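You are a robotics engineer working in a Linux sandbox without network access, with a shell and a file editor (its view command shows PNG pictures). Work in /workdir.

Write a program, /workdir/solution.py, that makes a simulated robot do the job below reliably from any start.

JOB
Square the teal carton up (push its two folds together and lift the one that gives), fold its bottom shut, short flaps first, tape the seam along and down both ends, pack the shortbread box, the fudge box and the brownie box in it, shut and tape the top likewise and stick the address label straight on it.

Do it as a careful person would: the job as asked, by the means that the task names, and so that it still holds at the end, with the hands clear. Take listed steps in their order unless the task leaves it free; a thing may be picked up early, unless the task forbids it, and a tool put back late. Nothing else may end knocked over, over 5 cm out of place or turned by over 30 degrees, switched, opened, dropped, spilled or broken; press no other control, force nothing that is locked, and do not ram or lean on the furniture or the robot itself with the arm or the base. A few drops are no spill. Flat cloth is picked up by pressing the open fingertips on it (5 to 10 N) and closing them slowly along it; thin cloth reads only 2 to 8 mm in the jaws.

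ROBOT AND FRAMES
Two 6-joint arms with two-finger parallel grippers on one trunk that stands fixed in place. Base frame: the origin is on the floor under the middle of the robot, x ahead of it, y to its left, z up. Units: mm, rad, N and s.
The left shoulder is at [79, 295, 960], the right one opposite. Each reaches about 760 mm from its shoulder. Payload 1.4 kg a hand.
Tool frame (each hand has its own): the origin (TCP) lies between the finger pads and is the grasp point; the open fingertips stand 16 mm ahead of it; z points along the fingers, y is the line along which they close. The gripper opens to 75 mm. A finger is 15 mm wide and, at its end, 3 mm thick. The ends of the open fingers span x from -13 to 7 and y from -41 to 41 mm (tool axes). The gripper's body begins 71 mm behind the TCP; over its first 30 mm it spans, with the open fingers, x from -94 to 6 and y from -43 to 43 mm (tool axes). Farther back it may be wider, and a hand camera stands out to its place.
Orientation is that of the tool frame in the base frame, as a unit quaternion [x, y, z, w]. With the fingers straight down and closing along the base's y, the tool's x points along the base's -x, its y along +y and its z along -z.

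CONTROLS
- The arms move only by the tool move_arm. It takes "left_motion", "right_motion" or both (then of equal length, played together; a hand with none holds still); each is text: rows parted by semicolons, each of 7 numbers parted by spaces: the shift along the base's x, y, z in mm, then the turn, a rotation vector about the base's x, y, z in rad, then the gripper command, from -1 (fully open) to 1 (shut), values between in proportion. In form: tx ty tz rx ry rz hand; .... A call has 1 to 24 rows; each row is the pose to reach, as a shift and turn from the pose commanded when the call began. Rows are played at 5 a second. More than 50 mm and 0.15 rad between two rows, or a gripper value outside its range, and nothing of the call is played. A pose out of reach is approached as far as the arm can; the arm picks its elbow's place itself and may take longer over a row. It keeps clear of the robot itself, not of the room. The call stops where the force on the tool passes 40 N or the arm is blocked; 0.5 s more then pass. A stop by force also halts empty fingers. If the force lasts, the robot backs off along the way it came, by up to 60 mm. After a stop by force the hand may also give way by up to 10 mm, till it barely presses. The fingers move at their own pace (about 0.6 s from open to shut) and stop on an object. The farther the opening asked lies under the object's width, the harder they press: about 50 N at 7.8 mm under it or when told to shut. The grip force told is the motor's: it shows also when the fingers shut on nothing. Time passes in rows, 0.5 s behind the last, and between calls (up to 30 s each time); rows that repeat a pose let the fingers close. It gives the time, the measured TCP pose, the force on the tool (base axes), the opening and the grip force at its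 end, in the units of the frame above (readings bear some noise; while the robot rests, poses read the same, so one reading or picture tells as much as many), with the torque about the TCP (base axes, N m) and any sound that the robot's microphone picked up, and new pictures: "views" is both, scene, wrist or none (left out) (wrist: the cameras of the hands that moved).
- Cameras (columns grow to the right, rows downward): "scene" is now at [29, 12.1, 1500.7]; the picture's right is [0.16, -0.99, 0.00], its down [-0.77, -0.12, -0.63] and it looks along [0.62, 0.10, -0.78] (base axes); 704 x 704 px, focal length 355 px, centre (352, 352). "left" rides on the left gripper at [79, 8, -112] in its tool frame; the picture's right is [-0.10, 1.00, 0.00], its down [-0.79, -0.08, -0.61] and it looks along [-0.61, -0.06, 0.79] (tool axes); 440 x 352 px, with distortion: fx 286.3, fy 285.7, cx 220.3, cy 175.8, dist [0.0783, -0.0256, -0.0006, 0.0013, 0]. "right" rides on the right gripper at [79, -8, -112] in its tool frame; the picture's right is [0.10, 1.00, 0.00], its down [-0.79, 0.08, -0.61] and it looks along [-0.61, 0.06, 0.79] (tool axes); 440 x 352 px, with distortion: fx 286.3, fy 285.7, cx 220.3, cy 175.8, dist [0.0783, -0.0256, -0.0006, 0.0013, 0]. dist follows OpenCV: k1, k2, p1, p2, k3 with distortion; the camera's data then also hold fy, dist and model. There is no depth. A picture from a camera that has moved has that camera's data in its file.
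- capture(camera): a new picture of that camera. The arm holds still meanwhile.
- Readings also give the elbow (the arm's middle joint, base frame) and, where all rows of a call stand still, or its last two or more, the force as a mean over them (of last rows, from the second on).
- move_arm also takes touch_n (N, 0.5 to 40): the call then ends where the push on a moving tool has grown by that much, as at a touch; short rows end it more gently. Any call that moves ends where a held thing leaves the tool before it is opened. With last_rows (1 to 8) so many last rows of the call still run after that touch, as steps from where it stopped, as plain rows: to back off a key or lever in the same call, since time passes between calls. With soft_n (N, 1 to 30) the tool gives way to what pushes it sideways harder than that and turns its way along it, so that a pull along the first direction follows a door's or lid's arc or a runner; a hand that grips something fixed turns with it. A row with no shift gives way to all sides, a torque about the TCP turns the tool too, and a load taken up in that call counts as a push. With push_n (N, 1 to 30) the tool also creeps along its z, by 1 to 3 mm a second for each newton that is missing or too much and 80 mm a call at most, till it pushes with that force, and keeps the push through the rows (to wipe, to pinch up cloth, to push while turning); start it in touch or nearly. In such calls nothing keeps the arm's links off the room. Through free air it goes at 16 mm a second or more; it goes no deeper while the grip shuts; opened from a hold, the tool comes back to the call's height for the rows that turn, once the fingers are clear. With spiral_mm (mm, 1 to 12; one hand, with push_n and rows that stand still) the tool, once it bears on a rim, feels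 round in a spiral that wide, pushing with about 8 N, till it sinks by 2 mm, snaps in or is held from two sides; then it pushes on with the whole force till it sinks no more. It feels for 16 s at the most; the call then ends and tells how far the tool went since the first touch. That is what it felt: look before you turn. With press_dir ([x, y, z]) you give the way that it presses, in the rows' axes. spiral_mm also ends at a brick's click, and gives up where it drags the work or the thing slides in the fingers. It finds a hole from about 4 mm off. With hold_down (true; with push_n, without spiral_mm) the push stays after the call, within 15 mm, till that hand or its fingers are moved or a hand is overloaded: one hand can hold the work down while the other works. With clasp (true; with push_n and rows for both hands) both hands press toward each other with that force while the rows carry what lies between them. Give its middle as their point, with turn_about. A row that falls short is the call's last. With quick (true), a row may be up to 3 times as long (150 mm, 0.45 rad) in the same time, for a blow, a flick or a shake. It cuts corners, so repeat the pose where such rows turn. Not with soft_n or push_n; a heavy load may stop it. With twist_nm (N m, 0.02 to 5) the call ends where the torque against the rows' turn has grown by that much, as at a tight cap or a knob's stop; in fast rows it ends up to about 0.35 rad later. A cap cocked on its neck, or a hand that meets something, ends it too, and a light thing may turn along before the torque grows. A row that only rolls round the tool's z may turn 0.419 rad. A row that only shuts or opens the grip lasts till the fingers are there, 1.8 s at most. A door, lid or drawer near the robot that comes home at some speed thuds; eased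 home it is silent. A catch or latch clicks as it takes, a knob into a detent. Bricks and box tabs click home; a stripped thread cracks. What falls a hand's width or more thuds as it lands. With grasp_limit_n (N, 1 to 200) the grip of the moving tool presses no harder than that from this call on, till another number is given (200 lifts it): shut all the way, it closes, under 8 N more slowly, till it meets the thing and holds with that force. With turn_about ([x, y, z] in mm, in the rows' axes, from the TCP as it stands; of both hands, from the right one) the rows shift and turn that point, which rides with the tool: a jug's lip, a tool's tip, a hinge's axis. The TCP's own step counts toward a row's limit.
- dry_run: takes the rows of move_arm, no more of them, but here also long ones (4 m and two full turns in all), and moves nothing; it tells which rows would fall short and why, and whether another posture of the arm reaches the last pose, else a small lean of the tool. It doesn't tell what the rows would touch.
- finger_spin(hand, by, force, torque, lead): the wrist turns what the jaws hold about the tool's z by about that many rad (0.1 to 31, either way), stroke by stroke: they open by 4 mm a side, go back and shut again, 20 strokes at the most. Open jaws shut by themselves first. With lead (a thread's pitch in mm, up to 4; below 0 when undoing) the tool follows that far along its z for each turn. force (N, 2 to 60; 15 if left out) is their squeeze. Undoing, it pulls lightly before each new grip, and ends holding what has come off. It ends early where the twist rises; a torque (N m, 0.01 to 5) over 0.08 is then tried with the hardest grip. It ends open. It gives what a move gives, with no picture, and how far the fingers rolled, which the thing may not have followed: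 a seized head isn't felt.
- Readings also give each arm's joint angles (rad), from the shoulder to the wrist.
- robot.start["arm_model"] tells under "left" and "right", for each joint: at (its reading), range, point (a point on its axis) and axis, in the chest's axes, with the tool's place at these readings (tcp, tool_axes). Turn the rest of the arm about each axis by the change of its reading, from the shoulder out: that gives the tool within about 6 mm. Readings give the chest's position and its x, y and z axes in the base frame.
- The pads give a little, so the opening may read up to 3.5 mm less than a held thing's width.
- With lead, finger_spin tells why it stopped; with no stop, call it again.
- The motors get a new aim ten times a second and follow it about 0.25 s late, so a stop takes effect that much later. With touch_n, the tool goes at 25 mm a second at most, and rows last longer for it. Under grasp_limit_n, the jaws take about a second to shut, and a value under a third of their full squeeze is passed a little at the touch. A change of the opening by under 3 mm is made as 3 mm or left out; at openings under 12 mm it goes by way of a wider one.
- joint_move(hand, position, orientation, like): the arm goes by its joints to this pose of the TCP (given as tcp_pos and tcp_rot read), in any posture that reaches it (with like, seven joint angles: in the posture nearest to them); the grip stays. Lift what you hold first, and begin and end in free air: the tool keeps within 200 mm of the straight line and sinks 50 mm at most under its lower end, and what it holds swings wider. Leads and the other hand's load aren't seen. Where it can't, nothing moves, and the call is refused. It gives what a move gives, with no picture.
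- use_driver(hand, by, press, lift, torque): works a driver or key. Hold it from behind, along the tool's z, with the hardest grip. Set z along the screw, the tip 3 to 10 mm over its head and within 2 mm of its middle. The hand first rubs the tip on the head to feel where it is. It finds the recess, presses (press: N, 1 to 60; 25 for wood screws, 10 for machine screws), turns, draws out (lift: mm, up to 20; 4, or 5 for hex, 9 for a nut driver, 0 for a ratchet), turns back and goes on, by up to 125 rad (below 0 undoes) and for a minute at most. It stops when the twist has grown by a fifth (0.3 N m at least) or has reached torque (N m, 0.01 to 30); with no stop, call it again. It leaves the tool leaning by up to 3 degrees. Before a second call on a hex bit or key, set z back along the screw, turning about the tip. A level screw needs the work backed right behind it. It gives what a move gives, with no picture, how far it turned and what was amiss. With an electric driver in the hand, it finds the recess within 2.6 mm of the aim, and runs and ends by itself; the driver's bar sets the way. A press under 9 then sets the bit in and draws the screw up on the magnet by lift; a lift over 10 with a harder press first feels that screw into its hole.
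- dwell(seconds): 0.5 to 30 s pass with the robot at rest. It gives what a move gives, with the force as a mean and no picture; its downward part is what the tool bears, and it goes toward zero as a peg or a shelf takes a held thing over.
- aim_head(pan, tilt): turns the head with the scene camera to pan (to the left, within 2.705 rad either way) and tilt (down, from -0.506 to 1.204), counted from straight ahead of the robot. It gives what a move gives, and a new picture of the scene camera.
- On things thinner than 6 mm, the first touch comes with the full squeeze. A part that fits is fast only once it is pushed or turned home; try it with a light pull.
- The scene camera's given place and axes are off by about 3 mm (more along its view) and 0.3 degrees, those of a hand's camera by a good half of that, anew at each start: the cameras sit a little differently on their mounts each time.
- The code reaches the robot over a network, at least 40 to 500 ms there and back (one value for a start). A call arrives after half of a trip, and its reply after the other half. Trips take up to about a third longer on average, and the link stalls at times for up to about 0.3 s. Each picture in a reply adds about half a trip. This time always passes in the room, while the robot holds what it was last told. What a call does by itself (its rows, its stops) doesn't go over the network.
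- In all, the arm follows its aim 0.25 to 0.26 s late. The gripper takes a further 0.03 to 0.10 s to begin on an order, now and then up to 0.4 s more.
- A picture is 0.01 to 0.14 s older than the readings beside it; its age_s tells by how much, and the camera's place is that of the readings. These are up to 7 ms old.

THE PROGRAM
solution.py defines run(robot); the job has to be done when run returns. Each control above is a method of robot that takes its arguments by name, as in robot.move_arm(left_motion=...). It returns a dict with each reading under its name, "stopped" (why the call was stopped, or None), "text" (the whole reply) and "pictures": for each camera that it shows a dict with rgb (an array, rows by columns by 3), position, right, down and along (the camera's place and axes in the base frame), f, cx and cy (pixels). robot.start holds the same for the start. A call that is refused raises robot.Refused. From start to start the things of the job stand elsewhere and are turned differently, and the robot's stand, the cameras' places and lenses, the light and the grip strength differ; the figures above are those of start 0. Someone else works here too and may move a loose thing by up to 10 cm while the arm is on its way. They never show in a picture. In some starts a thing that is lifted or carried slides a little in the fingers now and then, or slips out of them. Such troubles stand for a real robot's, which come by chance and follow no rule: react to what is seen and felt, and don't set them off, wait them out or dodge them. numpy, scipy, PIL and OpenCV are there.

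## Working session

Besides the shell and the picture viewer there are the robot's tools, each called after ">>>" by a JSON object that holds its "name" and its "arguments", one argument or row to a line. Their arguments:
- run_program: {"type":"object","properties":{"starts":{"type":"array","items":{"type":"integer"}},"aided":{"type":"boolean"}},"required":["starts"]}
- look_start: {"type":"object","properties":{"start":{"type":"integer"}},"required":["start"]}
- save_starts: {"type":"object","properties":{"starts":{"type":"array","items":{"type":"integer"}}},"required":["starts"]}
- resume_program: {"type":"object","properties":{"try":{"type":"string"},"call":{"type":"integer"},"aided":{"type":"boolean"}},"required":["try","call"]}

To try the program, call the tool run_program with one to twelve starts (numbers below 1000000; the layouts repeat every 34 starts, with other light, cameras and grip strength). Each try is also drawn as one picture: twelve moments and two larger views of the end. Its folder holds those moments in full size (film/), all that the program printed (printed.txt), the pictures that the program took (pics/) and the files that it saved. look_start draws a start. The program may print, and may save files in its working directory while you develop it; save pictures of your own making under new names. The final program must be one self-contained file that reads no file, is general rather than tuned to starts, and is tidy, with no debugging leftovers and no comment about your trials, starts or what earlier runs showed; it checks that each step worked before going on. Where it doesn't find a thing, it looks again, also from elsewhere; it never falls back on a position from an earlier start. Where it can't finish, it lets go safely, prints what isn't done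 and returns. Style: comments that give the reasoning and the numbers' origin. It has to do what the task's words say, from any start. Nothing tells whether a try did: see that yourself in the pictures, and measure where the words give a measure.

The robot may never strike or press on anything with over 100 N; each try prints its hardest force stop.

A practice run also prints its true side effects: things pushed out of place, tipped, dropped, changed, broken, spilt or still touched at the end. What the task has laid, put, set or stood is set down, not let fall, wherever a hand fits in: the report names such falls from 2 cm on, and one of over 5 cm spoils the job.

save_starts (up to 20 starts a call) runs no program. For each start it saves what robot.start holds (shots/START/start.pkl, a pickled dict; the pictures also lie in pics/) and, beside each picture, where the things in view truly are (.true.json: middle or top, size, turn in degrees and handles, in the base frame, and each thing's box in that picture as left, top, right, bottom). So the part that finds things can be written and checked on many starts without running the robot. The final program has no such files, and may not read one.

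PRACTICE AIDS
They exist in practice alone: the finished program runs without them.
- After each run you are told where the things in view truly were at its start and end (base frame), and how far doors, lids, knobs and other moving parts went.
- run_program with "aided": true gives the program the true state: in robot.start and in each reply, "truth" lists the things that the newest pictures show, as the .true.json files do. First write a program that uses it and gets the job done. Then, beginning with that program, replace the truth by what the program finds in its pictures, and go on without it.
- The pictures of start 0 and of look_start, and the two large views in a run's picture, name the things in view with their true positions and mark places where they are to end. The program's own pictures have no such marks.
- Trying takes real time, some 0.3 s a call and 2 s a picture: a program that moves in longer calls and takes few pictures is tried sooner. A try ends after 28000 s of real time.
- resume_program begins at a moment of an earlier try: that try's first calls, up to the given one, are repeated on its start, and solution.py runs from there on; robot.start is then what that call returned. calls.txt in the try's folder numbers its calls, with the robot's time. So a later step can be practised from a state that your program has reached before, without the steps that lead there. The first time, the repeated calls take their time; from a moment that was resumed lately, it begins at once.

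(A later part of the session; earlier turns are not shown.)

```bash
cd /workdir; cat v2/e_steps.py
```

```text
# ------------------------------------------------------------ squaring up

def flap_hand(c, dip, skew, side):
    """The right hand pointing along the back wall's bottom flap when that is raised by dip; its camera is on the right for side 1."""
    along = c.R @ vec(0, np.cos(dip), -np.sin(dip))
    return axes(along * np.cos(skew) - c.R[:, 0] * np.sin(skew), x=c.R[:, 0] * side)


def lower_finger(p, R, width, force=ZERO):
    """The key that puts the tip of the lower finger at p."""
    return Key(p + R[:, 1] * np.sign(R[2, 1]) * width / 2, R, width, force)


PRY_X = -77.0  # along the back wall's flap, from its middle: here the front wall's flap lies flat beneath it, 5 mm lower
GRIP_X, GRIP_REACH = -10.0, 25.0


def crease(c, x=GRIP_X):
    return c.at(*(c.rise + (x, -RIM['long'], CARD / 2)))


def raised(c, dip):
    """Unit vectors out along the back wall's bottom flap, and off its outer face."""
    return c.R @ vec(0, -np.cos(dip), np.sin(dip)), c.R @ vec(0, np.sin(dip), np.cos(dip))


def flap_edge(c, angle, x=PRY_X):
    out, off = raised(c, angle)
    return crease(c, x) + FLAP * out - CARD / 2 * off


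def flap_key(c, dip, skew, side, x=GRIP_X, reach=GRIP_REACH, width=0.0):
    return Key(crease(c, x) + reach * raised(c, dip)[0], flap_hand(c, dip, skew, side), width)


def pick_flap_keys(c, v, side):
    """The left hand holds the flat carton down; the right lifts the upper flap's edge, bends it and takes it."""
    turn, dip, lift, x, y = v
    z = heading(turn, dip)
    hold = Key(c.at(x, y, CARD), axes(z, y=cross(Z, z)), 75)
    R = flap_hand(c, lift, 0, side)
    right = [lower_finger(flap_edge(c, 0) + 12 * c.R[:, 1] + 60 * Z, R, PRY_WIDTH)]
    right += [lower_finger(flap_edge(c, angle) + 5 * R[:, 2], R, PRY_WIDTH, 5 * Z + 2.5 * c.R[:, 1]) for angle in (0, rad(35))]
    right += [flap_key(c, angle, 0, side, PRY_X, 55).but(torque=-LONG_NM * c.R[:, 0]) for angle in (lift, rad(60))]
    right += [flap_key(c, lift, 0, side, PRY_X, reach, 44) for reach in (55, 84)]
    return {'left': [hold.but(60 * Z)] + [hold.but(force=-HOLD_N * Z - c.R[:, 1])] * 6, 'right': right}


def entry_keys(c, lift, skew, side):
    """The jaws slide over the raised flap, and close in as they near the table."""
    now = -c.flaps[BOTTOM, 'back']
    way = (now, 92, 50), (now, 68, 50), (0.8 * now + 0.2 * lift, 48, 40), ((now + lift) / 2, GRIP_REACH, 22), (lift, GRIP_REACH, 0)
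    return [flap_key(c, angle, skew, side, reach=reach, width=width).but(R=flap_hand(c, lift, skew, side)) for angle, reach, width in way]


RAISED, ENOUGH = rad(34), rad(22)  # how far the flap stays up after prying, and how far it has to for the jaws
HOLD_N = 13.0
PRY_WIDTH = 36.0
LONG_NM = 0.4


def swing_stages(c, v):
    """The carton as the left fold is pushed toward the right one and that rises."""
    shears = np.linspace(max(c.shear, rad(4)), rad(104), 11)
    parts = np.clip(shears / rad(80) - 0.3, 0, 1)
    shifts = np.outer(parts - parts[0], c.R @ vec(v[5], v[6], 0))
    return [c.but(x=c.x + x, y=c.y + y, shear=shear) for shear, (x, y, _) in zip(shears, shifts)]


def swing_keys(c, v, side):
    turn, dip0, dip1, lift, skew = v[:5]
    left, right = [], []
    for now in swing_stages(c, v):
        wall = c.R @ now.rise / SHORT
        push = (5 - 1.1 * now.shear) * cross(c.R[:, 1], wall)
        z = heading(turn, dip0 + (dip1 - dip0) * min(1, now.shear / rad(80)))
        left.append(Key(now.at(-LONG / 2, -20, 0) + 28 * wall - 5 * unit(push), axes(z, x=cross(z, Z)), 0, push))
        key = flap_key(now, lift, skew, side)
        right.append(key.but(force=-push, torque=cross(left[-1].p - key.p, -push) / 1000))
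    return {'left': left, 'right': right}


def overbend_stages(c):
    return [c.but(shear=s) for s in np.linspace(c.shear, rad(135), 4)]


def overbend_keys(c, lift, skew, side):
    keys = []
    for now in overbend_stages(c):
        key, force = flap_key(now, lift, skew, side), -5 * Z - c.R[:, 0] * (now.shear < rad(125))
        keys.append(key.but(force=force, torque=cross(now.at(-70, -RIM['long'], 0) - key.p, force) / 1000))
    return keys


def with_flap(c, dip):
    return c.but(flaps={**c.flaps, (BOTTOM, 'back'): -dip})


def camera_sides(c):
    """The sides of the right hand's camera at which its wrist can roll to the flap."""
    return [side for side in (1, -1) if inverse('right', crease(c), flap_hand(c, rad(55), 0, side))[1] > 0.05] or [1]


def plan_pry(c, things):
    def margins(side, v):
        # Held far to the side of the wedge the carton would turn, held far behind it, tip up.
        return np.r_[rate(pick_flap_keys(c, v, side), things, table=False), 24 + v[3] / 3, 22 - v[4] / 2, 90 - 85 * v[2]]
    bounds = [*rad([-100, 46, 45]), 20, -10], [*rad([-115, 44, 35]), -30, -30], [*rad([-40, 85, 55]), 25, 20]
    side, v, margin = best_of(margins, [(side, *bounds) for side in camera_sides(c)], 250)
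    return pick_flap_keys(c, v, side), margin


def plan_swing(c, things):
    def margins(side, v):
        stages = swing_stages(c, v)
        keys = {h: k[::2] for h, k in swing_keys(c, v, side).items()}
        bent = overbend_stages(stages[-1])
        walls = np.vstack([s.panels()[name].corners() for s in bent[1::2] for name in ('left', (TOP, 'left'), (BOTTOM, 'left'))])
        return np.r_[rate(keys, things, lambda i: [stages[2 * i].panels()[n] for n in ('left', (BOTTOM, 'left'), (BOTTOM, 'front'))], 35),
                     rate({'right': entry_keys(c, *v[3:5], side)[:1] + overbend_keys(stages[-1], *v[3:5], side)[1::2]}, things),
                     min(b.distance(walls).min() for b in things), v[5] - 25, 50 - abs(v[6]) / 2]
    bounds = [*rad([-62, 78, 30, 48, -5]), 95, 0], [*rad([-100, 38, 28, 28, -30]), 0, 0], [*rad([-35, 85, 70, 50, 30]), 100, 40]
    side, swing, margin = best_of(margins, [(side, *bounds) for side in camera_sides(c)], 150)
    return swing, side, margin


# ------------------------------------------------------------- standing up

def hanging(c, key):
    """Corners of a carton held by its flap, in the tool's axes."""
    return (np.vstack([b.corners() for b in c.blocks()]) - key.p) @ key.R


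def stand_keys(c, key, to, dip, skew, side):
    """Half a turn of the wrist swings the carton from lying to hanging by its flap, with that end up."""
    flap = with_flap(to, 0.7 * dip).panels()[BOTTOM, 'back']
    along = -flap.R[:, 1]
    R = axes(along * np.cos(skew) - to.R[:, 0] * np.sin(skew), x=to.R[:, 0] * side)
    end = Key(flap.at(0, GRIP_REACH - FLAP / 2, 0) + GRIP_X * to.R[:, 0], R)
    corners = np.vstack([hanging(with_flap(c, dip), key), hanging(with_flap(c, dip - rad(25)), key)])
    q0, q1 = solve('right', [key, end])[0]
    keys = [key.but(25 * Z)]
    for part in np.linspace(0, 1, 9):
        R = forward('right', q0 + (q1 - q0) * part)[1]
        p = key.p + (end.p - key.p) * part
        p[2] = TABLE + 20 - (corners @ R[2]).min()
        keys.append(Key(p, R, 0, Z))
    return keys + [end.but(force=-2 * Z)]


# ------------------------------------------------------------ turning over

CLASP = 6.0  # N; the carton weighs 1 N, and still swivels freely between two fingertips at this force
PIVOT = vec(0, 0, -50)  # where the short walls are clasped, from their middle in the carton's own axes


def clasp_key(c, hand, pivot, v):
    """A corner of the shut fingertips on the short wall on the hand's own side."""
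    turn, dip, roll = v[:3] if hand == 'left' else v[3:]
    inward = SIDE[hand] * c.R[:, 0]
    z = heading(azimuth(inward) + turn, dip)
    R = axes(z, y=cross(Z, z)) @ spin(2, roll)
    return Key(pivot - (LONG / 2 + CARD) * inward + R @ (np.clip(inward @ R * 3, -1, 1) * (7, 3, 0)), R, 0, CLASP * inward)


def lay_down_keys(c, to, v):
    """Lifted between two fingertips near its front wall, the carton tilts onto its back wall by its own weight.

    The edge on which it tilts is 180 mm from the fingertips, and hardly leaves the table. One that lies already is only moved.
    """
    start, end = [now.middle + now.R @ PIVOT for now in (c, to)]
    over = vec(*(end - 30 * cross(Z, to.R[:, 0]))[:2], TABLE + 196) if c.turns == 1 else end + 8 * Z
    stages = [(c.but(yaw=c.yaw + part * (to.yaw - c.yaw)), start + part * (over - start)) for part in np.linspace(0, 1, 5)] + [(to, end - 3 * Z)]
    paths = {}
    for hand in HANDS:
        keys = [clasp_key(now, hand, p, v).but(weight=0.5 * (0 < i < 5)) for i, (now, p) in enumerate(stages)]
        first, last = [[k.but(-gap * unit(k.force), force=ZERO) for gap in (25, 0)] for k in keys[::5]]
        paths[hand] = first + keys + last[::-1]
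    return paths


def plan_lay_down(c, to, things):
    # The ends of the carton sweep discs about the fingertips, which the hands keep off.
    def margins(_, v):
        keys = {h: [k[i] for i in (0, 2, 6, 7, 9)] for h, k in lay_down_keys(c, to, v).items()}
        middles = (keys['left'][i].p / 2 + keys['right'][i].p / 2 for i in range(5))
        swept = [[Block(m, spin(2, now.yaw), (LONG + 2 * CARD, 300, 300))] for m, now in zip(middles, (c, c, to, to, to))]
        # The fingers' ends slide on card; the back of one fingertip holds, from a slant of 35 degrees on.
        x, y, z = abs(vec([unit(k[1].force) @ k[1].R for k in keys.values()])).T
        return np.r_[rate(keys, things, swept.__getitem__, 30), 150 * x.min(), 2 * (np.degrees(np.arctan2(y, z)).min() - 33)]
    firsts = [[*left, -1.0, 0.45, 0.7] for left in ((0.45, 0.67, -1.27), (0, 0.8, -1.3), (-0.4, 0.7, 1.2), (0.8, 0.4, 0), (-0.5, 0.7, -1.8))]
    _, v, margin = best_of(margins, [(None, first, [-0.9, 0.2, -1.9, -1.4, 0.2, -1.8], [0.9, 1.1, 1.9, 0.3, 1.2, 1.8]) for first in firsts], 150)
    return lay_down_keys(c, to, v), margin


def upright_keys(c, to, name, v, side):
    """A lying carton is taken by its upper flap, turned just above the table and stood on it.

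    A level hand would have its wrist on the robot's plate, so it begins with a part of the turn.
    """
    aside, skew, begun = v
    grip = grip_key(c, name, c.flaps[name], 44, aside, skew, side)
    corners = np.vstack([b.corners() for b in c.blocks()]) - c.middle
    keys = []
    for part in np.linspace(begun, 1, 7):
        turn = from_vector(part * to_vector(to.R @ c.R.T))
        middle = vec(*(c.middle + part * (to.middle - c.middle))[:2], TABLE + 14 - (corners @ turn[2]).min())
        keys.append(Key(middle + turn @ (grip.p - c.middle), turn @ grip.R, weight=1.0, centre=(c.middle - grip.p) @ grip.R))
    first, last = grip.but(R=keys[0].R, width=50), keys[-1].but(-14 * Z, weight=0, width=30)
    entry = first.but(45 * c.panels()[name].R[:, 1] - 15 * grip.R[:, 2])
    return [entry, first, first.but(8 * Z, width=0)] + keys + [last.but(width=0, force=-1.5 * Z), last, last.but(70 * Z)]


def plan_upright(c, to, things):
    name = TOP, 'front'
    others = [[b for panel, b in now.panels().items() if panel != name] for now in (c, to)]

    def margins(way, v):
        keys = upright_keys(c, to, name, v, way[1])
        return np.r_[rate({way[0]: keys[:2] + keys[-2:]}, things, lambda i: others[i // 2], 30), rate({way[0]: keys[3:10:2]}, things),
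                     45 - 100 * v[2], body_gap(way[0], keys[1], c.panels()[name]) + 10]
    ranges = [([aside * s, -skew * s, 0.15], [-50, min(0, -1.1 * s), 0], [50, max(0, -1.1 * s), 0.24]) for s in (1, -1) for aside, skew in ((20, 0.6), (-40, 0.8))]
    (hand, side), v, margin = best_of(margins, [((h, s), *r) for h in HANDS for s in (1, -1) for r in ranges], 50)
    return hand, upright_keys(c, to, name, v, side), margin, v


# ---------------------------------------------------------------- folding

def long_walls(c):
    """Of a standing carton, the wall toward the robot and the one away from it."""
    return ('front', 'back') if c.turns == 1 else ('back', 'front')


def folded(c, walls, angle):
    return c.but(flaps={**c.flaps, **{(upper_end(c), wall): angle for wall in walls}})


def on_flap(c, wall, angle, reach, aside):
    """A point on the outer face of an upper flap that is folded by angle, and the face's normal."""
    flap = folded(c, [wall], angle).panels()[upper_end(c), wall]
    across = c.R[:, 0] if wall in ('front', 'back') else cross(Z, c.R[:, 0])
    return flap.at(0, reach - FLAP / 2, CARD / 2) + aside * across, flap.R[:, 2]


def grip_key(c, name, angle, reach, aside, skew, side):
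    """The fingers on both faces of a flap that is folded by angle, pointing at its crease."""
    flap = c.but(flaps={**c.flaps, name: angle}).panels()[name]
    across, along = flap.R[:, 0], flap.R[:, 1]
    R = axes(across * np.sin(skew) - along * np.cos(skew), x=across * side)
    return Key(flap.at(aside, reach - FLAP / 2, 0), R)


def body_gap(hand, key, flap):
    """How far the gripper's body keeps from the edge of the flap between its fingers."""
    return clearance(arm_balls(hand, solve(hand, [key])[0], vec([key.width])), [flap], 80)


def bend_keys(c, wall, v, side):
    """A flap is bent by turning the hand that grips it: that puts no sideways force on the light carton."""
    aside, skew, end = v
    name, short = (upper_end(c), wall), wall in HANDS
    keys = [grip_key(c, name, angle, 52, aside, skew, side) for angle in np.linspace(c.flaps[name], end, 6)]
    hinge = unit(cross(*[c.but(flaps={**c.flaps, name: a}).panels()[name].R[:, 1] for a in (0, 1)]))
    rest = grip_key(c, name, 0.58 * end, 52, aside, skew, side)
    # Enough weight is put on the wall below for the crease's torque not to tip the carton.
    down, wall_top = -(2.5 if short else 5) * Z, c.panels()[wall].middle
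    torque = (SHORT_NM if short else LONG_NM) * hinge
    return ([keys[0].but(-55 * keys[0].R[:, 2], width=40), keys[0].but(width=40), keys[0]]
            + [k.but(force=down, torque=torque + (not short) * cross(wall_top - k.p, down) / 1000) for k in keys[1:]]
            + [rest, rest.but(width=30), rest.but(-55 * rest.R[:, 2], width=30)])


def plan_bend(c, wall, things, rounds=80):
    others = [b for name, b in c.panels().items() if name != (upper_end(c), wall)]
    if wall in HANDS:
        ranges = [([-30 * skew, skew, rad(48)], [-30, -0.9, rad(42)], [30, 0.9, rad(60)]) for skew in (-0.6, 0, 0.6)]
    else:  # a long flap is taken by a corner, so far askew that the gripper's body passes beyond the other one's end
        ranges = [([84 * s, -1.2 * s, rad(75)], [84 * s, min(-1.14 * s, -1.5 * s), rad(74)], [84 * s, max(-1.14 * s, -1.5 * s), rad(76)]) for s in (1, -1)]

    def margins(way, v):
        keys = bend_keys(c, wall, v, way[1])
        return np.r_[rate({way[0]: [keys[i] for i in (0, 1, 5, 6, 7)]}, things, lambda i: others, 30), (v[2] - rad(25)) * 80]
    (hand, side), v, margin = best_of(margins, [((h, s), *r) for h in HANDS for s in (1, -1) for r in ranges], rounds)
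    return hand, side, margin, v


SHORT_NM = 0.25
LEVER = 55.0
OVERBENT = rad(142)  # a flap springs back to 0.6 of the angle at which it was held


def short_key(c, hand, angle, push, v, lever=LEVER):
    """A fingertip on the short flap on the hand's own side."""
    turn0, turn1, dip0, dip1, roll, aside = v[:6] if hand == 'left' else v[6:]
    inward, part = SIDE[hand] * c.R[:, 0], np.clip((angle - rad(30)) / (OVERBENT - rad(30)), 0, 1)
    p, normal = on_flap(c, hand, angle, lever, aside)
    z = heading(azimuth(inward) + SIDE[hand] * (turn0 + (turn1 - turn0) * part), dip0 + (dip1 - dip0) * part)
    R = axes(z, x=-inward) @ spin(2, SIDE[hand] * roll)
    # The flap trails the aim, and a push that leans toward the crease would slide the tip there.
    way = -on_flap(c, hand, angle - rad(18), lever, aside)[1]
    # In a carton that has sprung out of square the flaps would land on the long walls' rims: they are steered between them.
    steer = np.clip((np.pi / 2 - c.shear) / rad(10), 0, 0.55) * np.interp(angle, rad([50, 75, 115, 135]), (0, 1, 1, 0))
    return Key(p + R @ (np.clip(normal @ R * 3, -1, 1) * (7, 3, 0)), R, 0, push * (way + steer * cross(Z, inward)))


def short_state(c, hand, tip):
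    """How far a short flap is folded if this fingertip lies on it, and how far from the crease that is."""
    inward = SIDE[hand] * c.R[:, 0]
    offset = tip - c.middle + (LONG + CARD) / 2 * inward - RIM['short'] * Z
    return np.arctan2(offset @ inward, offset[2]) + 5 / LEVER, np.hypot(offset @ inward, offset[2])


def plan_short(c, things, rounds=300):
    """Both short flaps are pushed in at once, so that the light carton stays where it is."""
    fixed = [b for name, b in c.panels().items() if name in HANDS or name in ((upper_end(c), 'front'), (upper_end(c), 'back'))]

    def margins(v):
        keys = {h: [short_key(c, h, a, SHORT_NM * 1000 / LEVER, v) for a in (rad(30), rad(70), rad(105), OVERBENT)] for h in HANDS}
        return np.r_[rate(keys, things, lambda i: fixed, 15), [10 + 100 * solve(h, [short_key(c, h, 0, 0, v)])[2][0] for h in HANDS]]
    # The first guesses come from a long search for cartons at the station.
    first = [-0.1, -0.1, 0.61, 1.19, 1.6, 10, 1.19, 0.7, 0.61, 1.12, -0.5, 7] if c.turns == 1 else [-0.1, -0.5, 0.61, 1.15, 1.64, 10, 1, 0.57, 0.93, 1.08, -0.5, 10]
    return best(margins, first, [-0.5, -0.6, rad(35), rad(62), -0.6, -30] * 2, [1.3, 1.5, rad(70), rad(88), 1.7, 15] * 2, rounds)


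def drag_keys(c, to, wall, v, side):
    """A standing carton is drawn to another place by one of its upper flaps."""
    name = upper_end(c), wall
    stages = [c.but(yaw=c.yaw + (to.yaw - c.yaw) * part).moved_to(c.middle + (to.middle - c.middle) * part) for part in np.linspace(0, 1, 5)]
    keys = [grip_key(now, name, c.flaps[name], 40, *v, side) for now in stages]
    first, last = keys[0].but(width=40), keys[-1].but(width=30)
    return [first.but(-65 * first.R[:, 2]), first, keys[0]] + [k.but(5 * Z) for k in keys] + [keys[-1], last, last.but(-65 * last.R[:, 2])], stages


def plan_drag(c, to, things, rounds=40):
    def margins(way, v):
        hand, wall, side = way
        keys, stages = drag_keys(c, to, wall, v, side)
        others = [[b for name, b in now.panels().items() if name != (upper_end(c), wall)] for now in stages[::4]]
        return rate({hand: [keys[i] for i in (0, 1, -2, -1)]}, things, lambda i: others[i // 2], 30)
    ways = [(h, w, s) for h in HANDS for w in WALLS for s in (1, -1) if abs(c.flaps[upper_end(c), w]) < rad(50)]
    (hand, wall, side), v, margin = best_of(margins, [(way, [0, 0], [-25, -0.7], [25, 0.7]) for way in ways], rounds)
    return hand, drag_keys(c, to, wall, v, side)[0], margin, v
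```

```bash
cd /workdir; cat v2/b_arms.py; cat v2/i_run.py
```

```text
# ------------------------------------------------------------------ motion
# The joints are springs with dry friction. Both were measured from the readings:
# a row is commanded beyond its aim by the friction's lag and by the deflection
# that makes the wanted force, so forces need no sensor.

STIFFNESS = vec(80, 80, 80, 10, 10, 10)  # N m / rad
LAG = vec(4.5, 13, 10, 11, 9, 8) / 1000  # rad


class Short(Trouble):
    """A row was not played to its end."""


class Key:
    """A pose to pass, the jaws' opening there, and the force (N) and torque (N m) to exert.

    weight (N) is what the hand carries besides, at centre in the tool's axes.
    """

    weight, centre = 0.0, ZERO

    def __init__(self, p, R, width=0.0, force=ZERO, torque=ZERO, weight=0.0, centre=ZERO):
        self.p, self.R, self.width = vec(p), R, float(width)
        self.force, self.torque, self.weight, self.centre = vec(force), vec(torque), weight, centre

    def load(self):
        lift = self.weight * Z
        return np.concatenate([self.force + lift, self.torque + cross(self.R @ self.centre, lift) / 1000])

    def but(self, shift=ZERO, **changes):
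        return Key(**{**vars(self), 'p': self.p + shift, **changes})

    def towards(self, other, part):
        mix = {k: v + (getattr(other, k) - v) * part for k, v in vars(self).items() if k != 'R'}
        return Key(R=from_vector(to_vector(other.R @ self.R.T) * part) @ self.R, **mix)


def solve(hand, keys):
    """Joint angles at the keys, those to command for the keys' forces, and the room left to the limits."""
    q, room = inverse(hand, vec([k.p for k in keys]), vec([k.R for k in keys]))
    load = vec([k.load() for k in keys])
    if not load.any():
        return q, q, room
    aim = q + (jacobian(hand, q) @ load[..., None])[..., 0] / STIFFNESS
    # The elbow must not be commanded through the stretched posture, at 0.24 rad.
    limit = np.minimum(np.minimum(aim - RANGE[:, 0], RANGE[:, 1] - aim).min(-1), aim[:, 2] - 0.35)
    return q, aim, np.minimum(room, limit)


class Arms:
    """Both arms, moved in true poses: the readings are corrected by the joints' zero errors."""

    def __init__(self, robot):
        self.robot = robot
        self.reading = dict(robot.start)
        self.zero = {h: np.zeros(6) for h in HANDS}
        self.bias = {h: np.zeros(6) for h in HANDS}
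        self.commanded, self.goal, self.drift = {}, {}, {}
        self.stopped = []  # the hands that were stopped or fell short since they were last at rest
        for hand in HANDS:
            self.restart(hand, self.opening(hand))

    def restart(self, hand, width):
        """Take the measured pose as the commanded one, as the robot does after a stop."""
        R = Rotation.from_quat(self.reading[hand + '_tcp_rot']).as_matrix()
        self.commanded[hand] = vec(self.reading[hand + '_tcp_pos']), R
        self.goal[hand] = Key(*self.pose(hand), width)
        self.drift[hand] = np.zeros(6)

    def resume(self, hand):
        """In free air after a stop: the pose that the robot then took is not told, so it is given a known one."""
        p, R = self.commanded[hand]
        self.stopped = [other for other in self.stopped if other != hand]
        with suppress(self.robot.Refused):
            self.note(self.robot.joint_move(hand=hand, position=p.tolist(), orientation=Rotation.from_matrix(R).as_quat().tolist(),
                                            like=list(self.reading[hand + '_joint angles'])))

    def note(self, reply):
        self.reading.update(reply)
        return reply

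    def read_joints(self, hand):
        j, s = self.reading[hand + '_joint angles'], SIDE[hand]
        return vec(-s * j[0], j[1], j[3], j[4], s * (j[5] - np.pi / 2), -s * j[6])

    def joints(self, hand):
        return self.read_joints(hand) + self.zero[hand]

    def pose(self, hand):
        return forward(hand, self.joints(hand))

    def opening(self, hand):
        return self.reading[hand + '_grip_width']

    def push(self, hand):
        """The force at the fingertips, from how far the joints are sprung; the wrist's tell it best."""
        q, aim, _ = solve(hand, [self.goal[hand]])
        torque = STIFFNESS * (aim[0] - self.joints(hand))
        doubt = STIFFNESS * LAG
        return np.linalg.lstsq(jacobian(hand, q[0])[:, :3] / doubt[:, None], torque / doubt, rcond=None)[0]

    def wait(self, seconds):
        self.note(self.robot.dwell(seconds=seconds))

    def rows(self, hand, keys):
        """TCP poses to command for the keys, and which way each joint's friction then acts."""
        q, aim, room = solve(hand, [self.goal[hand]] + keys)
        if room[1:].min() < min(room[0], 0) - 0.02:
            raise Trouble('a pose is out of the %s arm\'s reach' % hand)
        drift = [self.drift[hand]]
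        for change in np.diff(q, axis=0):
            drift.append(np.clip(drift[-1] + change / 0.003, -1, 1))
        aim = aim[1:] - self.zero[hand] + self.bias[hand] + vec(drift[1:]) * LAG
        p, R = forward(hand, np.clip(aim, RANGE[:, 0] + 0.01, RANGE[:, 1] - 0.01))
        return p - AHEAD * R[..., 2], R, drift[1:]

    def move(self, step=35.0, options=None, **paths):
        """Take one or both hands through their keys, in step with each other, at most step mm a row."""
        paths = {h: [p] if isinstance(p, Key) else list(p) for h, p in paths.items()}
        count = max(map(len, paths.values()))
        paths = {h: [self.goal[h]] + p + p[-1:] * (count - len(p)) for h, p in paths.items()}
        pieces = np.ones(count)
        for keys in paths.values():
            for i, (a, b) in enumerate(zip(keys, keys[1:])):
                pieces[i] = max(pieces[i], norm(b.p - a.p) / step, norm(to_vector(b.R @ a.R.T)) * 300 / step,
                                norm(b.force - a.force) / 2.5, abs(b.width - a.width) / 20)
        paths = {h: [a.towards(b, (j + 1) / n) for a, b, n in zip(keys, keys[1:], np.ceil(pieces - 1e-6))
                     for j in range(int(n))] for h, keys in paths.items()}
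        rows = {h: list(zip(*self.rows(h, keys), keys)) for h, keys in paths.items()}
        self.keep_within_limits(rows)
        for first in range(0, len(next(iter(rows.values()))), 24):
            self.play({h: r[first:first + 24] for h, r in rows.items()}, options or {})

    def keep_within_limits(self, rows):
        """Halve the rows that would pass move_arm's 50 mm or 0.15 rad."""
        i = 0
        while i < len(next(iter(rows.values()))):
            before = {h: r[i - 1][:2] if i else self.commanded[h] for h, r in rows.items()}
            steps = {h: (r[i][0] - before[h][0], to_vector(r[i][1] @ before[h][1].T)) for h, r in rows.items()}
            if all(norm(shift) < 49 and norm(turn) < 0.148 for shift, turn in steps.values()):
                i += 1
                continue
            for h, (shift, turn) in steps.items():
                rows[h].insert(i, (before[h][0] + shift / 2, from_vector(turn / 2) @ before[h][1]) + rows[h][i][2:])

    def play(self, rows, options):
        motion = {}
        for hand, part in rows.items():
            p0, R0 = self.commanded[hand]
            lines = [(*(p - p0), *to_vector(R @ R0.T), np.clip(1 - k.width / 37.5, -1, 1)) for p, R, _, k in part]
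            motion[hand + '_motion'] = ';'.join(' '.join('%.4f' % v for v in line) for line in lines)
        reply = self.note(self.robot.move_arm(**motion, **options))
        short = re.findall(r'(\w+) hand out of reach.*?row (\d+).*?short by ([\d.]+) mm and ([\d.]+) rad', reply['text'])
        for hand, part in rows.items():
            part = [self.commanded[hand]] + part[:min([int(row) for _, row, *_ in short], default=24)]
            (p0, R0, *_), (p, R, self.drift[hand], self.goal[hand]) = part[-2:]
            # A row that falls short is the call's last, and stays commanded as far as it got.
            turn = to_vector(R0 @ R.T)
            back = min(1, sum((float(mm) + 300 * float(angle)) / (norm(p0 - p) + 300 * norm(turn) + 0.1) for h, _, mm, angle in short if h == hand))
            self.commanded[hand] = p + back * (p0 - p), from_vector(back * turn) @ R
            if reply['stopped']:
                self.restart(hand, self.goal[hand].width)
            if reply['stopped'] or short:
                self.stopped.append(hand)
        if reply['stopped']:
            raise Trouble(reply['stopped'])
        if short:
            raise Short(next(line for line in reply['text'].splitlines() if 'out of reach' in line))

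    def jaws(self, hand, width, **options):
        """Open or shut one hand where it is, and give the fingers time to arrive."""
        self.move(options=options, **{hand: [self.goal[hand].but(width=width)] * 3})

    def settle(self, *hands):
        """In free air, take out what the joints still miss of their goal."""
        for hand in hands:
            miss = solve(hand, [self.goal[hand]])[0][0] - self.joints(hand)
            self.bias[hand] = np.clip(self.bias[hand] + 0.7 * miss, -0.03, 0.03)


# ---------------------------------------------------------------- planning

# The robot's column, plate and shoulders, as large as dry_run shows it to take them, less 8 mm.
BODY = [Block((0, 0, 1200), np.eye(3), (110, 110, 700)), Block((0, 0, 849), np.eye(3), (340, 960, 30))] + [
    Block(shoulder(hand), np.eye(3), (120, 110, 200)) for hand in HANDS]


def clearance(balls, blocks, spare=0.0):
    """Least gap between the arm and the blocks, sparing the first mm of the fingers."""
    keep = BEHIND >= spare
    gaps = [(b.distance(balls[..., keep, :]) - RADII[keep]).min() for b in blocks]
    # A sheet of card may pass between the balls: then there are some close to both of its faces.
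    for sheet in (b for b, gap in zip(blocks, gaps[:]) if b.size[2] < 5 and gap < 16):
        local = (balls - sheet.middle) @ sheet.R
        inset = (sheet.size[:2] / 2 - abs(local[..., :2])).min(-1)
        gaps.append(-np.minimum(*[np.where(abs(local[..., 2] - side) < 9, inset, -99).max(-1) for side in (-9, 9)]).max())
    return min(gaps, default=99.0)


def rate(paths, blocks, work=None, spare=20.0, table=True):
    """Margins (mm) of hands' paths: to joint limits (100 mm a rad), things, the work and each other.

    work(i) gives the blocks that are being handled, as they stand at key i.
    """
    margins, aimed = [], []
    for hand, keys in paths.items():
        q, aim, room = solve(hand, keys)
        width = vec([k.width for k in keys])
        balls = arm_balls(hand, q, width)
        margins += [100 * room.min(), clearance(balls, blocks + BODY)]
        if table:
            margins.append((balls[..., 2] - RADII - TABLE)[:, BEHIND >= spare].min() + 10)
        if work:
            margins.append(min(clearance(b, work(i), spare) for i, b in enumerate(balls)) + 10)
        # The robot keeps its arms apart by their commanded poses, not by the true ones.
        aimed.append((balls, balls if aim is q else arm_balls(hand, aim, width)))
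        # It takes an arm for blocked that stays some 120 mm behind its command.
        margins.append(125 - norm(aimed[-1][1] - balls)[:, 0].max())
    if len(aimed) == 2:
        margins.append(min(arm_gap(a, b) for a, b in zip(*aimed)) - 15)
    return vec(margins)


def merit(margins):
    """A soft minimum, so that every narrow margin counts and none beyond some 40 mm does."""
    return -8 * np.logaddexp.reduce(-np.append(margins, 45) / 8)


def best(margins_of, first, low, high, rounds=250):
    """The numbers within bounds that give the widest margins, by a random climb from a first guess."""
    rng = np.random.default_rng(0)
    low, high = vec(low), vec(high)
    x = np.clip(vec(first), low, high)
    top = merit(margins_of(x))
    for i in range(rounds):
        if top > 33:
            break
        width = (high - low) * 0.35 * 0.15 ** (i / rounds) * (rng.random(len(x)) < max(0.4, 1.5 / len(x)))
        trial = np.clip(x + width * rng.standard_normal(len(x)), low, high)
        value = merit(margins_of(trial)) if width.any() else top
        if value > top:
            x, top = trial, value
    return x, margins_of(x)


def best_of(margins_of, choices, rounds=80, tried=3):
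    """The best of several ways, each given as (way, first guess, low, high); the most promising are refined."""
    choices = sorted(choices, key=lambda choice: -merit(margins_of(choice[0], vec(choice[1]))))
    found = []
    for way, *bounds in choices[:tried]:
        found.append((way, *best(lambda v: margins_of(way, v), *bounds, rounds)))
        if merit(found[-1][2]) > 25:
            break
    return max(found, key=lambda plan: merit(plan[2]))


def route(hand, start, goal, blocks, held=None, other=None):
    """Joint angles along a clear way from one key to another, or None.

    held are balls (tool axes: x, y, z, radius) of what the hand carries, other the balls of the other arm.
    """
    (q0, q1), _, _ = solve(hand, [start, goal])
    radii = RADII if held is None else np.r_[RADII, held[:, 3]]

    def gaps(q):
        balls = arm_balls(hand, q, np.full(len(q), max(start.width, goal.width)))
        if held is not None:
            p, R = forward(hand, q)
            balls = np.concatenate([balls, p[:, None] + held[:, :3] @ R.transpose(0, 2, 1)], 1)
        d = [balls[..., 2] - TABLE] + [b.distance(balls) for b in blocks + BODY]
        if other is not None:
            d.append((cdist(balls.reshape(-1, 3), other) - RADII).min(1).reshape(len(q), -1) - 15)
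        return (np.min(d, 0) - radii).min(1), balls

    def through(vias):
        stops = [q0] + vias + [q1]
        counts = [2 + int(abs((b - a) * (550, 550, 400, 300, 250, 200)).max() / 25) for a, b in zip(stops, stops[1:])]
        q = np.vstack([q0] + [np.linspace(a, b, n)[1:] for a, b, n in zip(stops, stops[1:], counts)])
        gap, balls = gaps(q)
        gone = np.r_[0, np.cumsum(norm(np.diff(balls, axis=0)).max(1))]
        # Near its two ends the way may be as narrow as they are.
        spare = gap - np.minimum(30, np.minimum(gap[0] + 0.15 * gone, gap[-1] + 0.15 * (gone[-1] - gone)) - 3)
        return spare.min(), q, gone, vias, spare.argmin(), np.searchsorted(np.cumsum(vec(counts) - 1), spare.argmin())

    def near(key, shift):
        q, room = inverse(hand, key.p + shift, key.R)
        return [q] if room > 0.03 else []

    def varied(q, spread, lift):
        q = q + rng.normal(0, spread, 6) - rng.uniform(0, lift) * vec(0, 1, 0, 0, 0, 0)
        return np.clip(q, np.maximum(RANGE[:, 0] + 0.1, (-9, -9, 0.6, -9, -9, -9)), RANGE[:, 1] - 0.1)

    rng = np.random.default_rng(1)
    tries = [[]] + [near(start, h * Z) + near(goal, h * Z) for h in (60, 130)]
    tries += [near(start, -h * start.R[:, 2]) + near(goal, -h * goal.R[:, 2]) for h in (50, 100)]
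    found = None
    for i in range(400):
        if i < len(tries):
            vias = tries[i]
        elif i < 70:
            ends = [near(k, rng.normal(0, 35, 3) + rng.uniform(0, 90) * Z - rng.uniform(0, 70) * k.R[:, 2]) for k in (start, goal)]
            vias = ends[0] + [varied((q0 + q1) / 2, 0.25, 0.6)] * (rng.random() < 0.6) + ends[1]
        else:  # the best way so far is bent where it is narrowest
            _, q, _, vias, narrowest, leg = found
            size = rng.uniform(0.03, 0.25)
            vias = vias[:leg] + [varied(q[narrowest], size, size)] + vias[leg:]
            if len(vias) > 1 and rng.random() < len(vias) / 6:
                del vias[rng.choice([k for k in (leg - 1, leg + 1) if 0 <= k < len(vias)])]
        way = through(vias)
        if found is None or way[0] > found[0]:
            found = way
        if found[0] >= -i / 40:
            break
    return found[1:3] if found[0] > -14 else None


def travel(arms, blocks, held=None, step=42.0, **goals):
    """Take hands through free air to their goals: together where they keep apart, else one by one."""
    held = held or {}

    def balls(hand, key):
        return arm_balls(hand, solve(hand, [key])[0], vec([key.width]))[0]

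    def keys(hand, way, count=None):
        q, gone = way
        count = count or 1 + int(gone[-1] / step)
        parts = np.arange(1, count + 1) / count
        p, R = forward(hand, np.column_stack([np.interp(parts * gone[-1], gone, j) for j in q.T]))
        return [arms.goal[hand].towards(goals[hand], f).but(p=a, R=b) for f, a, b in zip(parts, p, R)]

    if len(goals) == 2:
        ways = {h: route(h, arms.goal[h], goals[h], blocks, held.get(h)) for h in HANDS}
        if all(ways.values()) and not held:
            count = 1 + int(max(w[1][-1] for w in ways.values()) / step)
            paths = {h: keys(h, ways[h], count) for h in HANDS}
            gap = [arm_gap(*([balls(h, paths[h][i])] for h in HANDS)) for i in range(count)]
            if min(gap) > min(40, gap[0] - 3, gap[-1] - 3):
                return arms.move(step=49, **paths)
    for order in (list(goals), list(goals)[::-1])[:len(goals)]:
        now, ways = dict(arms.goal), {}
        for hand in order:
            other = HANDS[hand == 'left']
            ways[hand] = route(hand, now[hand], goals[hand], blocks, held.get(hand), balls(other, now[other]))
            now[hand] = goals[hand]
        if all(ways.values()) and (len(goals) == 1 or arm_gap([balls(order[0], goals[order[0]])], [balls(order[1], arms.goal[order[1]])]) > 15):
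            for hand in order:
                arms.move(step=49, **{hand: keys(hand, ways[hand])})
            return None
    raise Trouble('no clear way for the arm')


def run(robot):
    job = Job(robot)
    steps = job.steps()
    try:
        while steps:
            steps[0][1]()
            del steps[0]
        print('done')
    except Exception as trouble:  # whatever went wrong, the hands have to let go
        print('stopped: %s\nnot done: %s' % (trouble, ', '.join(name for name, _ in steps)))
        for safe_end in (job.let_go, job.park):
            with suppress(Exception):
                safe_end()
```

```bash
cd /workdir; cat v2/a_geo.py v2/c_things.py
```

```text
"""Make up, pack, tape and label the teal carton with two arms.

Units are mm, rad, N and s in the robot's base frame. A hand's pose is the
point midway between its fingertips together with its tool axes.
"""
import re
from contextlib import suppress

import cv2
import numpy as np
from scipy.optimize import least_squares
from scipy.spatial.distance import cdist
from scipy.spatial.transform import Rotation

X, Y, Z = np.eye(3)
ZERO = np.zeros(3)
rad = np.radians
HANDS = ('left', 'right')
SIDE = {'left': 1, 'right': -1}
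TABLE = 740.0  # height of the table top


class Trouble(Exception):
    """A step did not come out as it should."""


# ---------------------------------------------------------------- geometry

def vec(*v):
    return np.array(v if len(v) > 1 else v[0], float)


def norm(v):
    return np.linalg.norm(v, axis=-1)


def unit(v):
    return np.asarray(v, float) / norm(v)[..., None]


def cross(u, v):
    return vec(u[1] * v[2] - u[2] * v[1], u[2] * v[0] - u[0] * v[2], u[0] * v[1] - u[1] * v[0])


def wrap(angle, period=2 * np.pi):
    return (angle + period / 2) % period - period / 2


def spin(axis, angle):
    """Rotation matrices about the x (0), y (1) or z (2) axis; angle may be an array."""
    R = np.zeros(np.shape(angle) + (3, 3))
    i, j = (axis + 1) % 3, (axis + 2) % 3
    R[..., axis, axis] = 1
    R[..., i, i] = R[..., j, j] = np.cos(angle)
    R[..., j, i] = np.sin(angle)
    R[..., i, j] = -np.sin(angle)
    return R


def from_vector(v):
    return Rotation.from_rotvec(v).as_matrix()


def to_vector(R):
    return Rotation.from_matrix(R).as_rotvec()


def axes(z, x=None, y=None):
    """Axes with the given z, and x or y as near as may be to the given one."""
    z = unit(z)
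    y = unit(cross(z, x) if y is None else y - (y @ z) * z)
    return np.column_stack([cross(y, z), y, z])


def heading(azimuth, dip=0.0):
    return vec(np.cos(azimuth) * np.cos(dip), np.sin(azimuth) * np.cos(dip), -np.sin(dip))


def azimuth(v):
    return np.arctan2(v[1], v[0])


class Block:
    """A box in space: middle, axes (columns) and full size."""

    def __init__(self, middle, R, size):
        self.middle, self.R, self.size = vec(middle), R, vec(size)

    def distance(self, points):
        d = abs((points - self.middle) @ self.R) - self.size / 2
        return norm(np.maximum(d, 0)) + np.minimum(d.max(-1), 0)

    def at(self, *local):
        return self.middle + self.R @ vec(local)

    def corners(self):
        signs = vec([[i, j, k] for i in (-1, 1) for j in (-1, 1) for k in (-1, 1)])
        return self.middle + (signs * self.size / 2) @ self.R.T

    def placed(self, origin, R):
        return Block(origin + R @ self.middle, R @ self.R, self.size)


# -------------------------------------------------------------- kinematics
# Link lengths and ranges are those of robot.start["arm_model"]. The six angles
# used here are shoulder yaw, shoulder pitch, elbow, wrist pitch, wrist yaw, roll.

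RANGE = vec([[-2.58, 3.01], [-1.535, 2.059], [0.035, 3.054], [-1.535, 1.535], [-1.535, 1.535], [-2.059, 2.059]])
UPPER, FORE = 264.0, np.hypot(245, 60)
TOOL = vec([[0, 0, 1], [0, 1, 0], [-1, 0, 0]])  # tool axes in the last link's
TIP = vec(44, 0, 182.3)  # fingertips from the wrist, in tool axes
AHEAD = 16.0  # fingertips ahead of the TCP


def shoulder(hand):
    return vec(60, 300 * SIDE[hand], 960)


def links(hand, q):
    """Origin and axes of the upper arm, forearm, pitch link and tool for joint angles q."""
    q = np.asarray(q)
    R = spin(2, q[..., 0])
    top = shoulder(hand) + 20 * R[..., 0]
    R1 = R @ spin(1, q[..., 1])
    elbow = top + UPPER * R1[..., 2]
    R2 = R1 @ spin(1, q[..., 2] - np.pi / 2)
    pitch = elbow + R2 @ vec(245, 0, 60)
    R3 = R2 @ spin(1, q[..., 3])
    wrist = pitch + 74 * R3[..., 0]
    T = R3 @ spin(2, q[..., 4]) @ spin(0, q[..., 5]) @ TOOL
    return (top, R1), (elbow, R2), (pitch, R3), (wrist + T @ TIP, T)


def forward(hand, q):
    return links(hand, q)[3]


def inverse(hand, p, R):
    """Joint angles for poses, and how far (rad) each pose keeps from the nearest limit."""
    w = p - R @ TIP - shoulder(hand)
    yaw = np.arctan2(w[..., 1], w[..., 0])
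    M = spin(2, -yaw) @ R
    wrist_yaw = np.arcsin(np.clip(M[..., 1, 2], -1, 1))
    pitch = np.arctan2(-M[..., 2, 2], M[..., 0, 2])
    out = np.hypot(w[..., 0], w[..., 1]) - 20 - 74 * np.cos(pitch)
    up = w[..., 2] + 74 * np.sin(pitch)
    d = np.maximum(np.hypot(out, up), 1)
    lift = np.arctan2(out, up) - np.arccos(np.clip((UPPER ** 2 + d * d - FORE ** 2) / (2 * UPPER * d), -1, 1))
    slope = np.arctan2(UPPER * np.cos(lift) - up, out - UPPER * np.sin(lift)) + np.arctan2(60, 245)
    M = spin(2, -wrist_yaw) @ spin(1, -pitch) @ M
    roll = np.arctan2(M[..., 2, 1], M[..., 1, 1])
    q = np.stack([yaw, lift, wrap(slope - lift) + np.pi / 2, wrap(pitch - slope), wrist_yaw, roll], -1)
    room = np.minimum(q - RANGE[:, 0], RANGE[:, 1] - q).min(-1)
    return q, np.minimum(room, (UPPER + FORE - 2 - d) / 60)


def jacobian(hand, q):
    """Fingertip motion (m, rad) for each radian of each joint."""
    (top, R1), (elbow, _), (pitch, R3), (tip, T) = links(hand, q)
    wrist = tip - T @ TIP
    axis = np.stack([Z + 0 * tip] + [R1[..., 1]] * 3 + [R3[..., 2], T[..., 2]], -2)
    through = np.stack([shoulder(hand) + 0 * tip, top, elbow, pitch, wrist, wrist], -2)
    return np.concatenate([np.cross(axis, (tip[..., None, :] - through) / 1000), axis], -1)


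def hand_shape():
    """Balls that cover the shut hand (tool axes, from the fingertips): x, y, z, radius, jaw."""
    balls = []
    # The finger is a wedge: upright on the camera's side, sloping on the other, thickening upward.
    for back, x0 in ((0, -8), (10, -15), (22, -25), (38, -40), (58, -62), (70, -92)):
        for x in np.linspace(x0, 6, 2 + int((6 - x0) / 25)):
            balls += [(x, s * (3 + back * 0.29), -back, 0, s) for s in (-1, 1)]
    balls += [(x, y, -86, 12, 0) for x in np.linspace(-87, -3, 6) for y in (-34, -12, 12, 34) if x in (-87, -3) or abs(y) > 30]
    balls += [(-44, 0, z, 32, 0) for z in (-120, -150, -182)]
    balls += [(x, 0, -132, 8, 0) for x in (0, 20, 40, 60)] + [(85, y, -134, 17, 0) for y in (-8, 8)]  # camera
    return vec(balls)


HAND_BALLS = hand_shape()
FORE_BALLS = vec([[245, 0, 60, 50], [185, 0, 60, 42], [125, 0, 55, 42], [65, 0, 40, 56], [0, 0, 10, 85]])
PITCH_BALLS = vec([[81, 0, 72, 33], [51, 0, 70, 32], [74, 0, 45, 32], [66, 0, 2, 33], [24, 0, 30, 33]])
RADII = np.r_[HAND_BALLS[:, 3], FORE_BALLS[:, 3], PITCH_BALLS[:, 3]]
# How far each ball lies from the fingertips: the first centimetres are meant to touch the work.
BEHIND = np.r_[-HAND_BALLS[:, 2], np.full(10, 200.0)]


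def arm_balls(hand, q, width):
    """Centres of the balls that cover hand, wrist and forearm, for rows of joint angles."""
    _, (elbow, R2), (pitch, R3), (tip, T) = links(hand, q)
    local = HAND_BALLS[:, :3] + np.multiply.outer(np.multiply.outer(width / 2, HAND_BALLS[:, 4]), Y)
    parts = (tip, T, local), (elbow, R2, FORE_BALLS[:, :3]), (pitch, R3, PITCH_BALLS[:, :3])
    return np.concatenate([p[:, None] + b @ R.transpose(0, 2, 1) for p, R, b in parts], 1)


def arm_gap(left, right):
    return min((cdist(a, b) - RADII - RADII[:, None]).min() for a, b in zip(left, right))


# ------------------------------------------------------------------ things

LONG, SHORT, CARD, FLAP = 210.0, 150.0, 3.5, 76.0  # the carton's inside, its card and its flaps
RIM = {'long': 50.5, 'short': 47.0}  # the flaps' creases, from the middle of the walls
WALLS = ('front', 'left', 'back', 'right')
BOTTOM, TOP = -1, 1
BOXES = {'shortbread box': (120, 50, 38), 'fudge box': (90, 48, 32), 'brownie box': (75, 52, 36)}
GUN_WEIGHT, GUN_CENTRE = 4.6, vec(-135, 45, 0)


class Carton:
    """The carton as twelve panels.

    Its own axes are x along the front wall, y toward its top and z toward the back wall; the origin
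    is the middle of the front wall's inner face. shear is the angle between front and left wall (near
    zero when flat), flaps[end, wall] how far a flap is folded in. It rests on the table after so many
    quarter turns about x: lying, bottom up, lying on its back wall, upright.
    """

    def __init__(self, x, y, yaw, turns=0, shear=rad(2), flaps=None):
        self.x, self.y, self.yaw, self.turns, self.shear = x, y, yaw, turns, shear
        self.flaps = dict(flaps or {(end, wall): 0.0 for end in (BOTTOM, TOP) for wall in WALLS})

    def but(self, **changes):
        return Carton(**{**vars(self), **changes})

    @property
    def R(self):
        return spin(2, self.yaw) @ spin(0, -self.turns * np.pi / 2)

    @property
    def origin(self):
        height = (CARD, RIM['long'] + FLAP, CARD + SHORT * np.sin(self.shear), RIM['long'] + CARD / 2)[self.turns]
        return vec(self.x, self.y, TABLE + height)

    @property
    def rise(self):
        """From the front wall to the back wall, in the carton's own axes."""
        return SHORT * vec(np.cos(self.shear), 0, np.sin(self.shear))

    @property
    def middle(self):
        return self.at(*self.rise / 2)

    def at(self, *local):
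        return self.origin + self.R @ vec(local)

    def moved_to(self, middle):
        x, y = vec(self.x, self.y) + middle[:2] - self.middle[:2]
        return self.but(x=x, y=y)

    def own_panels(self):
        up = self.rise / SHORT
        side = cross(up, Y)
        walls = {'front': (ZERO, -Z), 'back': (self.rise, Z),
                 'left': (self.rise / 2 - LONG / 2 * X, side), 'right': (self.rise / 2 + LONG / 2 * X, -side)}
        panels = {}
        for wall, (inner, out) in walls.items():
            width, rim = (LONG, RIM['long']) if wall in ('front', 'back') else (SHORT, RIM['short'])
            middle = inner + out * CARD / 2
            panels[wall] = Block(middle, axes(out, y=Y), (width + CARD, 2 * rim, CARD))
            for end in (BOTTOM, TOP):
                c, s = np.cos(self.flaps[end, wall]), np.sin(self.flaps[end, wall])
                along = end * c * Y - s * out
                R = axes(c * out + end * s * Y, y=along)
                panels[end, wall] = Block(middle + end * rim * Y + along * FLAP / 2, R, (width - 6, FLAP, CARD))
        return panels

    def panels(self):
        origin, R = self.origin, self.R
        return {name: b.placed(origin, R) for name, b in self.own_panels().items()}

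    def blocks(self):
        return list(self.panels().values())

    def body(self):
        """The walls and what they enclose, as one block."""
        return Block(self.middle, self.R, (LONG + 2 * CARD, 2 * RIM['long'] + CARD, SHORT + 2 * CARD))

    def gap(self, block):
        """How far the walls keep from a block that stands on the table."""
        body = self.body()
        points = vec([body.at(*body.size * (x, y, z)) for x in np.linspace(-0.5, 0.5, 9) for y in (-0.5, 0, 0.5) for z in (-0.5, 0, 0.5)])
        return block.distance(points * (1, 1, 0) + TABLE * Z).min()


def upper_end(c):
    return BOTTOM if c.turns == 1 else TOP


def flat_at(x, y, yaw):
    return Carton(0, 0, yaw).moved_to(vec(x, y))


def box_at(name, x, y, yaw):
    return Block((x, y, TABLE + BOXES[name][2] / 2), spin(2, yaw), BOXES[name])


# The gun's own axes: x from handle to nose, y toward the side with the roll, z off the table
# when it lies there; the origin is the middle of its roller.
HANDLE = Block((-235, 29, 0), np.eye(3), (120, 22, 32))
GUN = [HANDLE, Block((-113, 58, 0), np.eye(3), (104, 104, 58)), Block((-30, 16, 0), np.eye(3), (84, 56, 58))]


def gun_at(x, y, yaw):
    """The roller and axes of the gun lying with its centre of gravity at x, y."""
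    return vec(x, y, TABLE + 29) - spin(2, yaw) @ GUN_CENTRE, spin(2, yaw)


def label_at(x, y, yaw):
    """The label on its feeder, whose edge it overhangs by 20 mm toward -x."""
    return Block((x, y, TABLE + 75), spin(2, yaw), (90, 56, 0.3))


def tray_at(x, y, yaw, height=16):
    """The wooden tray of another job, to the left."""
    return Block((x, y, TABLE + height / 2), spin(2, yaw), (260, 190, height))


def solid(name, place):
    """The blocks that a thing at its place takes up."""
    if name in BOXES:
        return [box_at(name, *place)]
    if name == 'tape gun':
        return [block.placed(*gun_at(*place)) for block in GUN]
    if name == 'label':
        label = label_at(*place)
        return [Block(label.at(38, 0, -37.5), label.R, (118, 120, 75)), label]
    return [tray_at(*place, 105)]  # with the biscuits that stand on it


DEPTH = 400.0  # of the free part of the table; behind it the leaflets lean back


def leaflets(edge):
    return Block((edge + DEPTH + 60, 0, TABLE + 130), spin(1, rad(23)), (10, 2000, 290))
```

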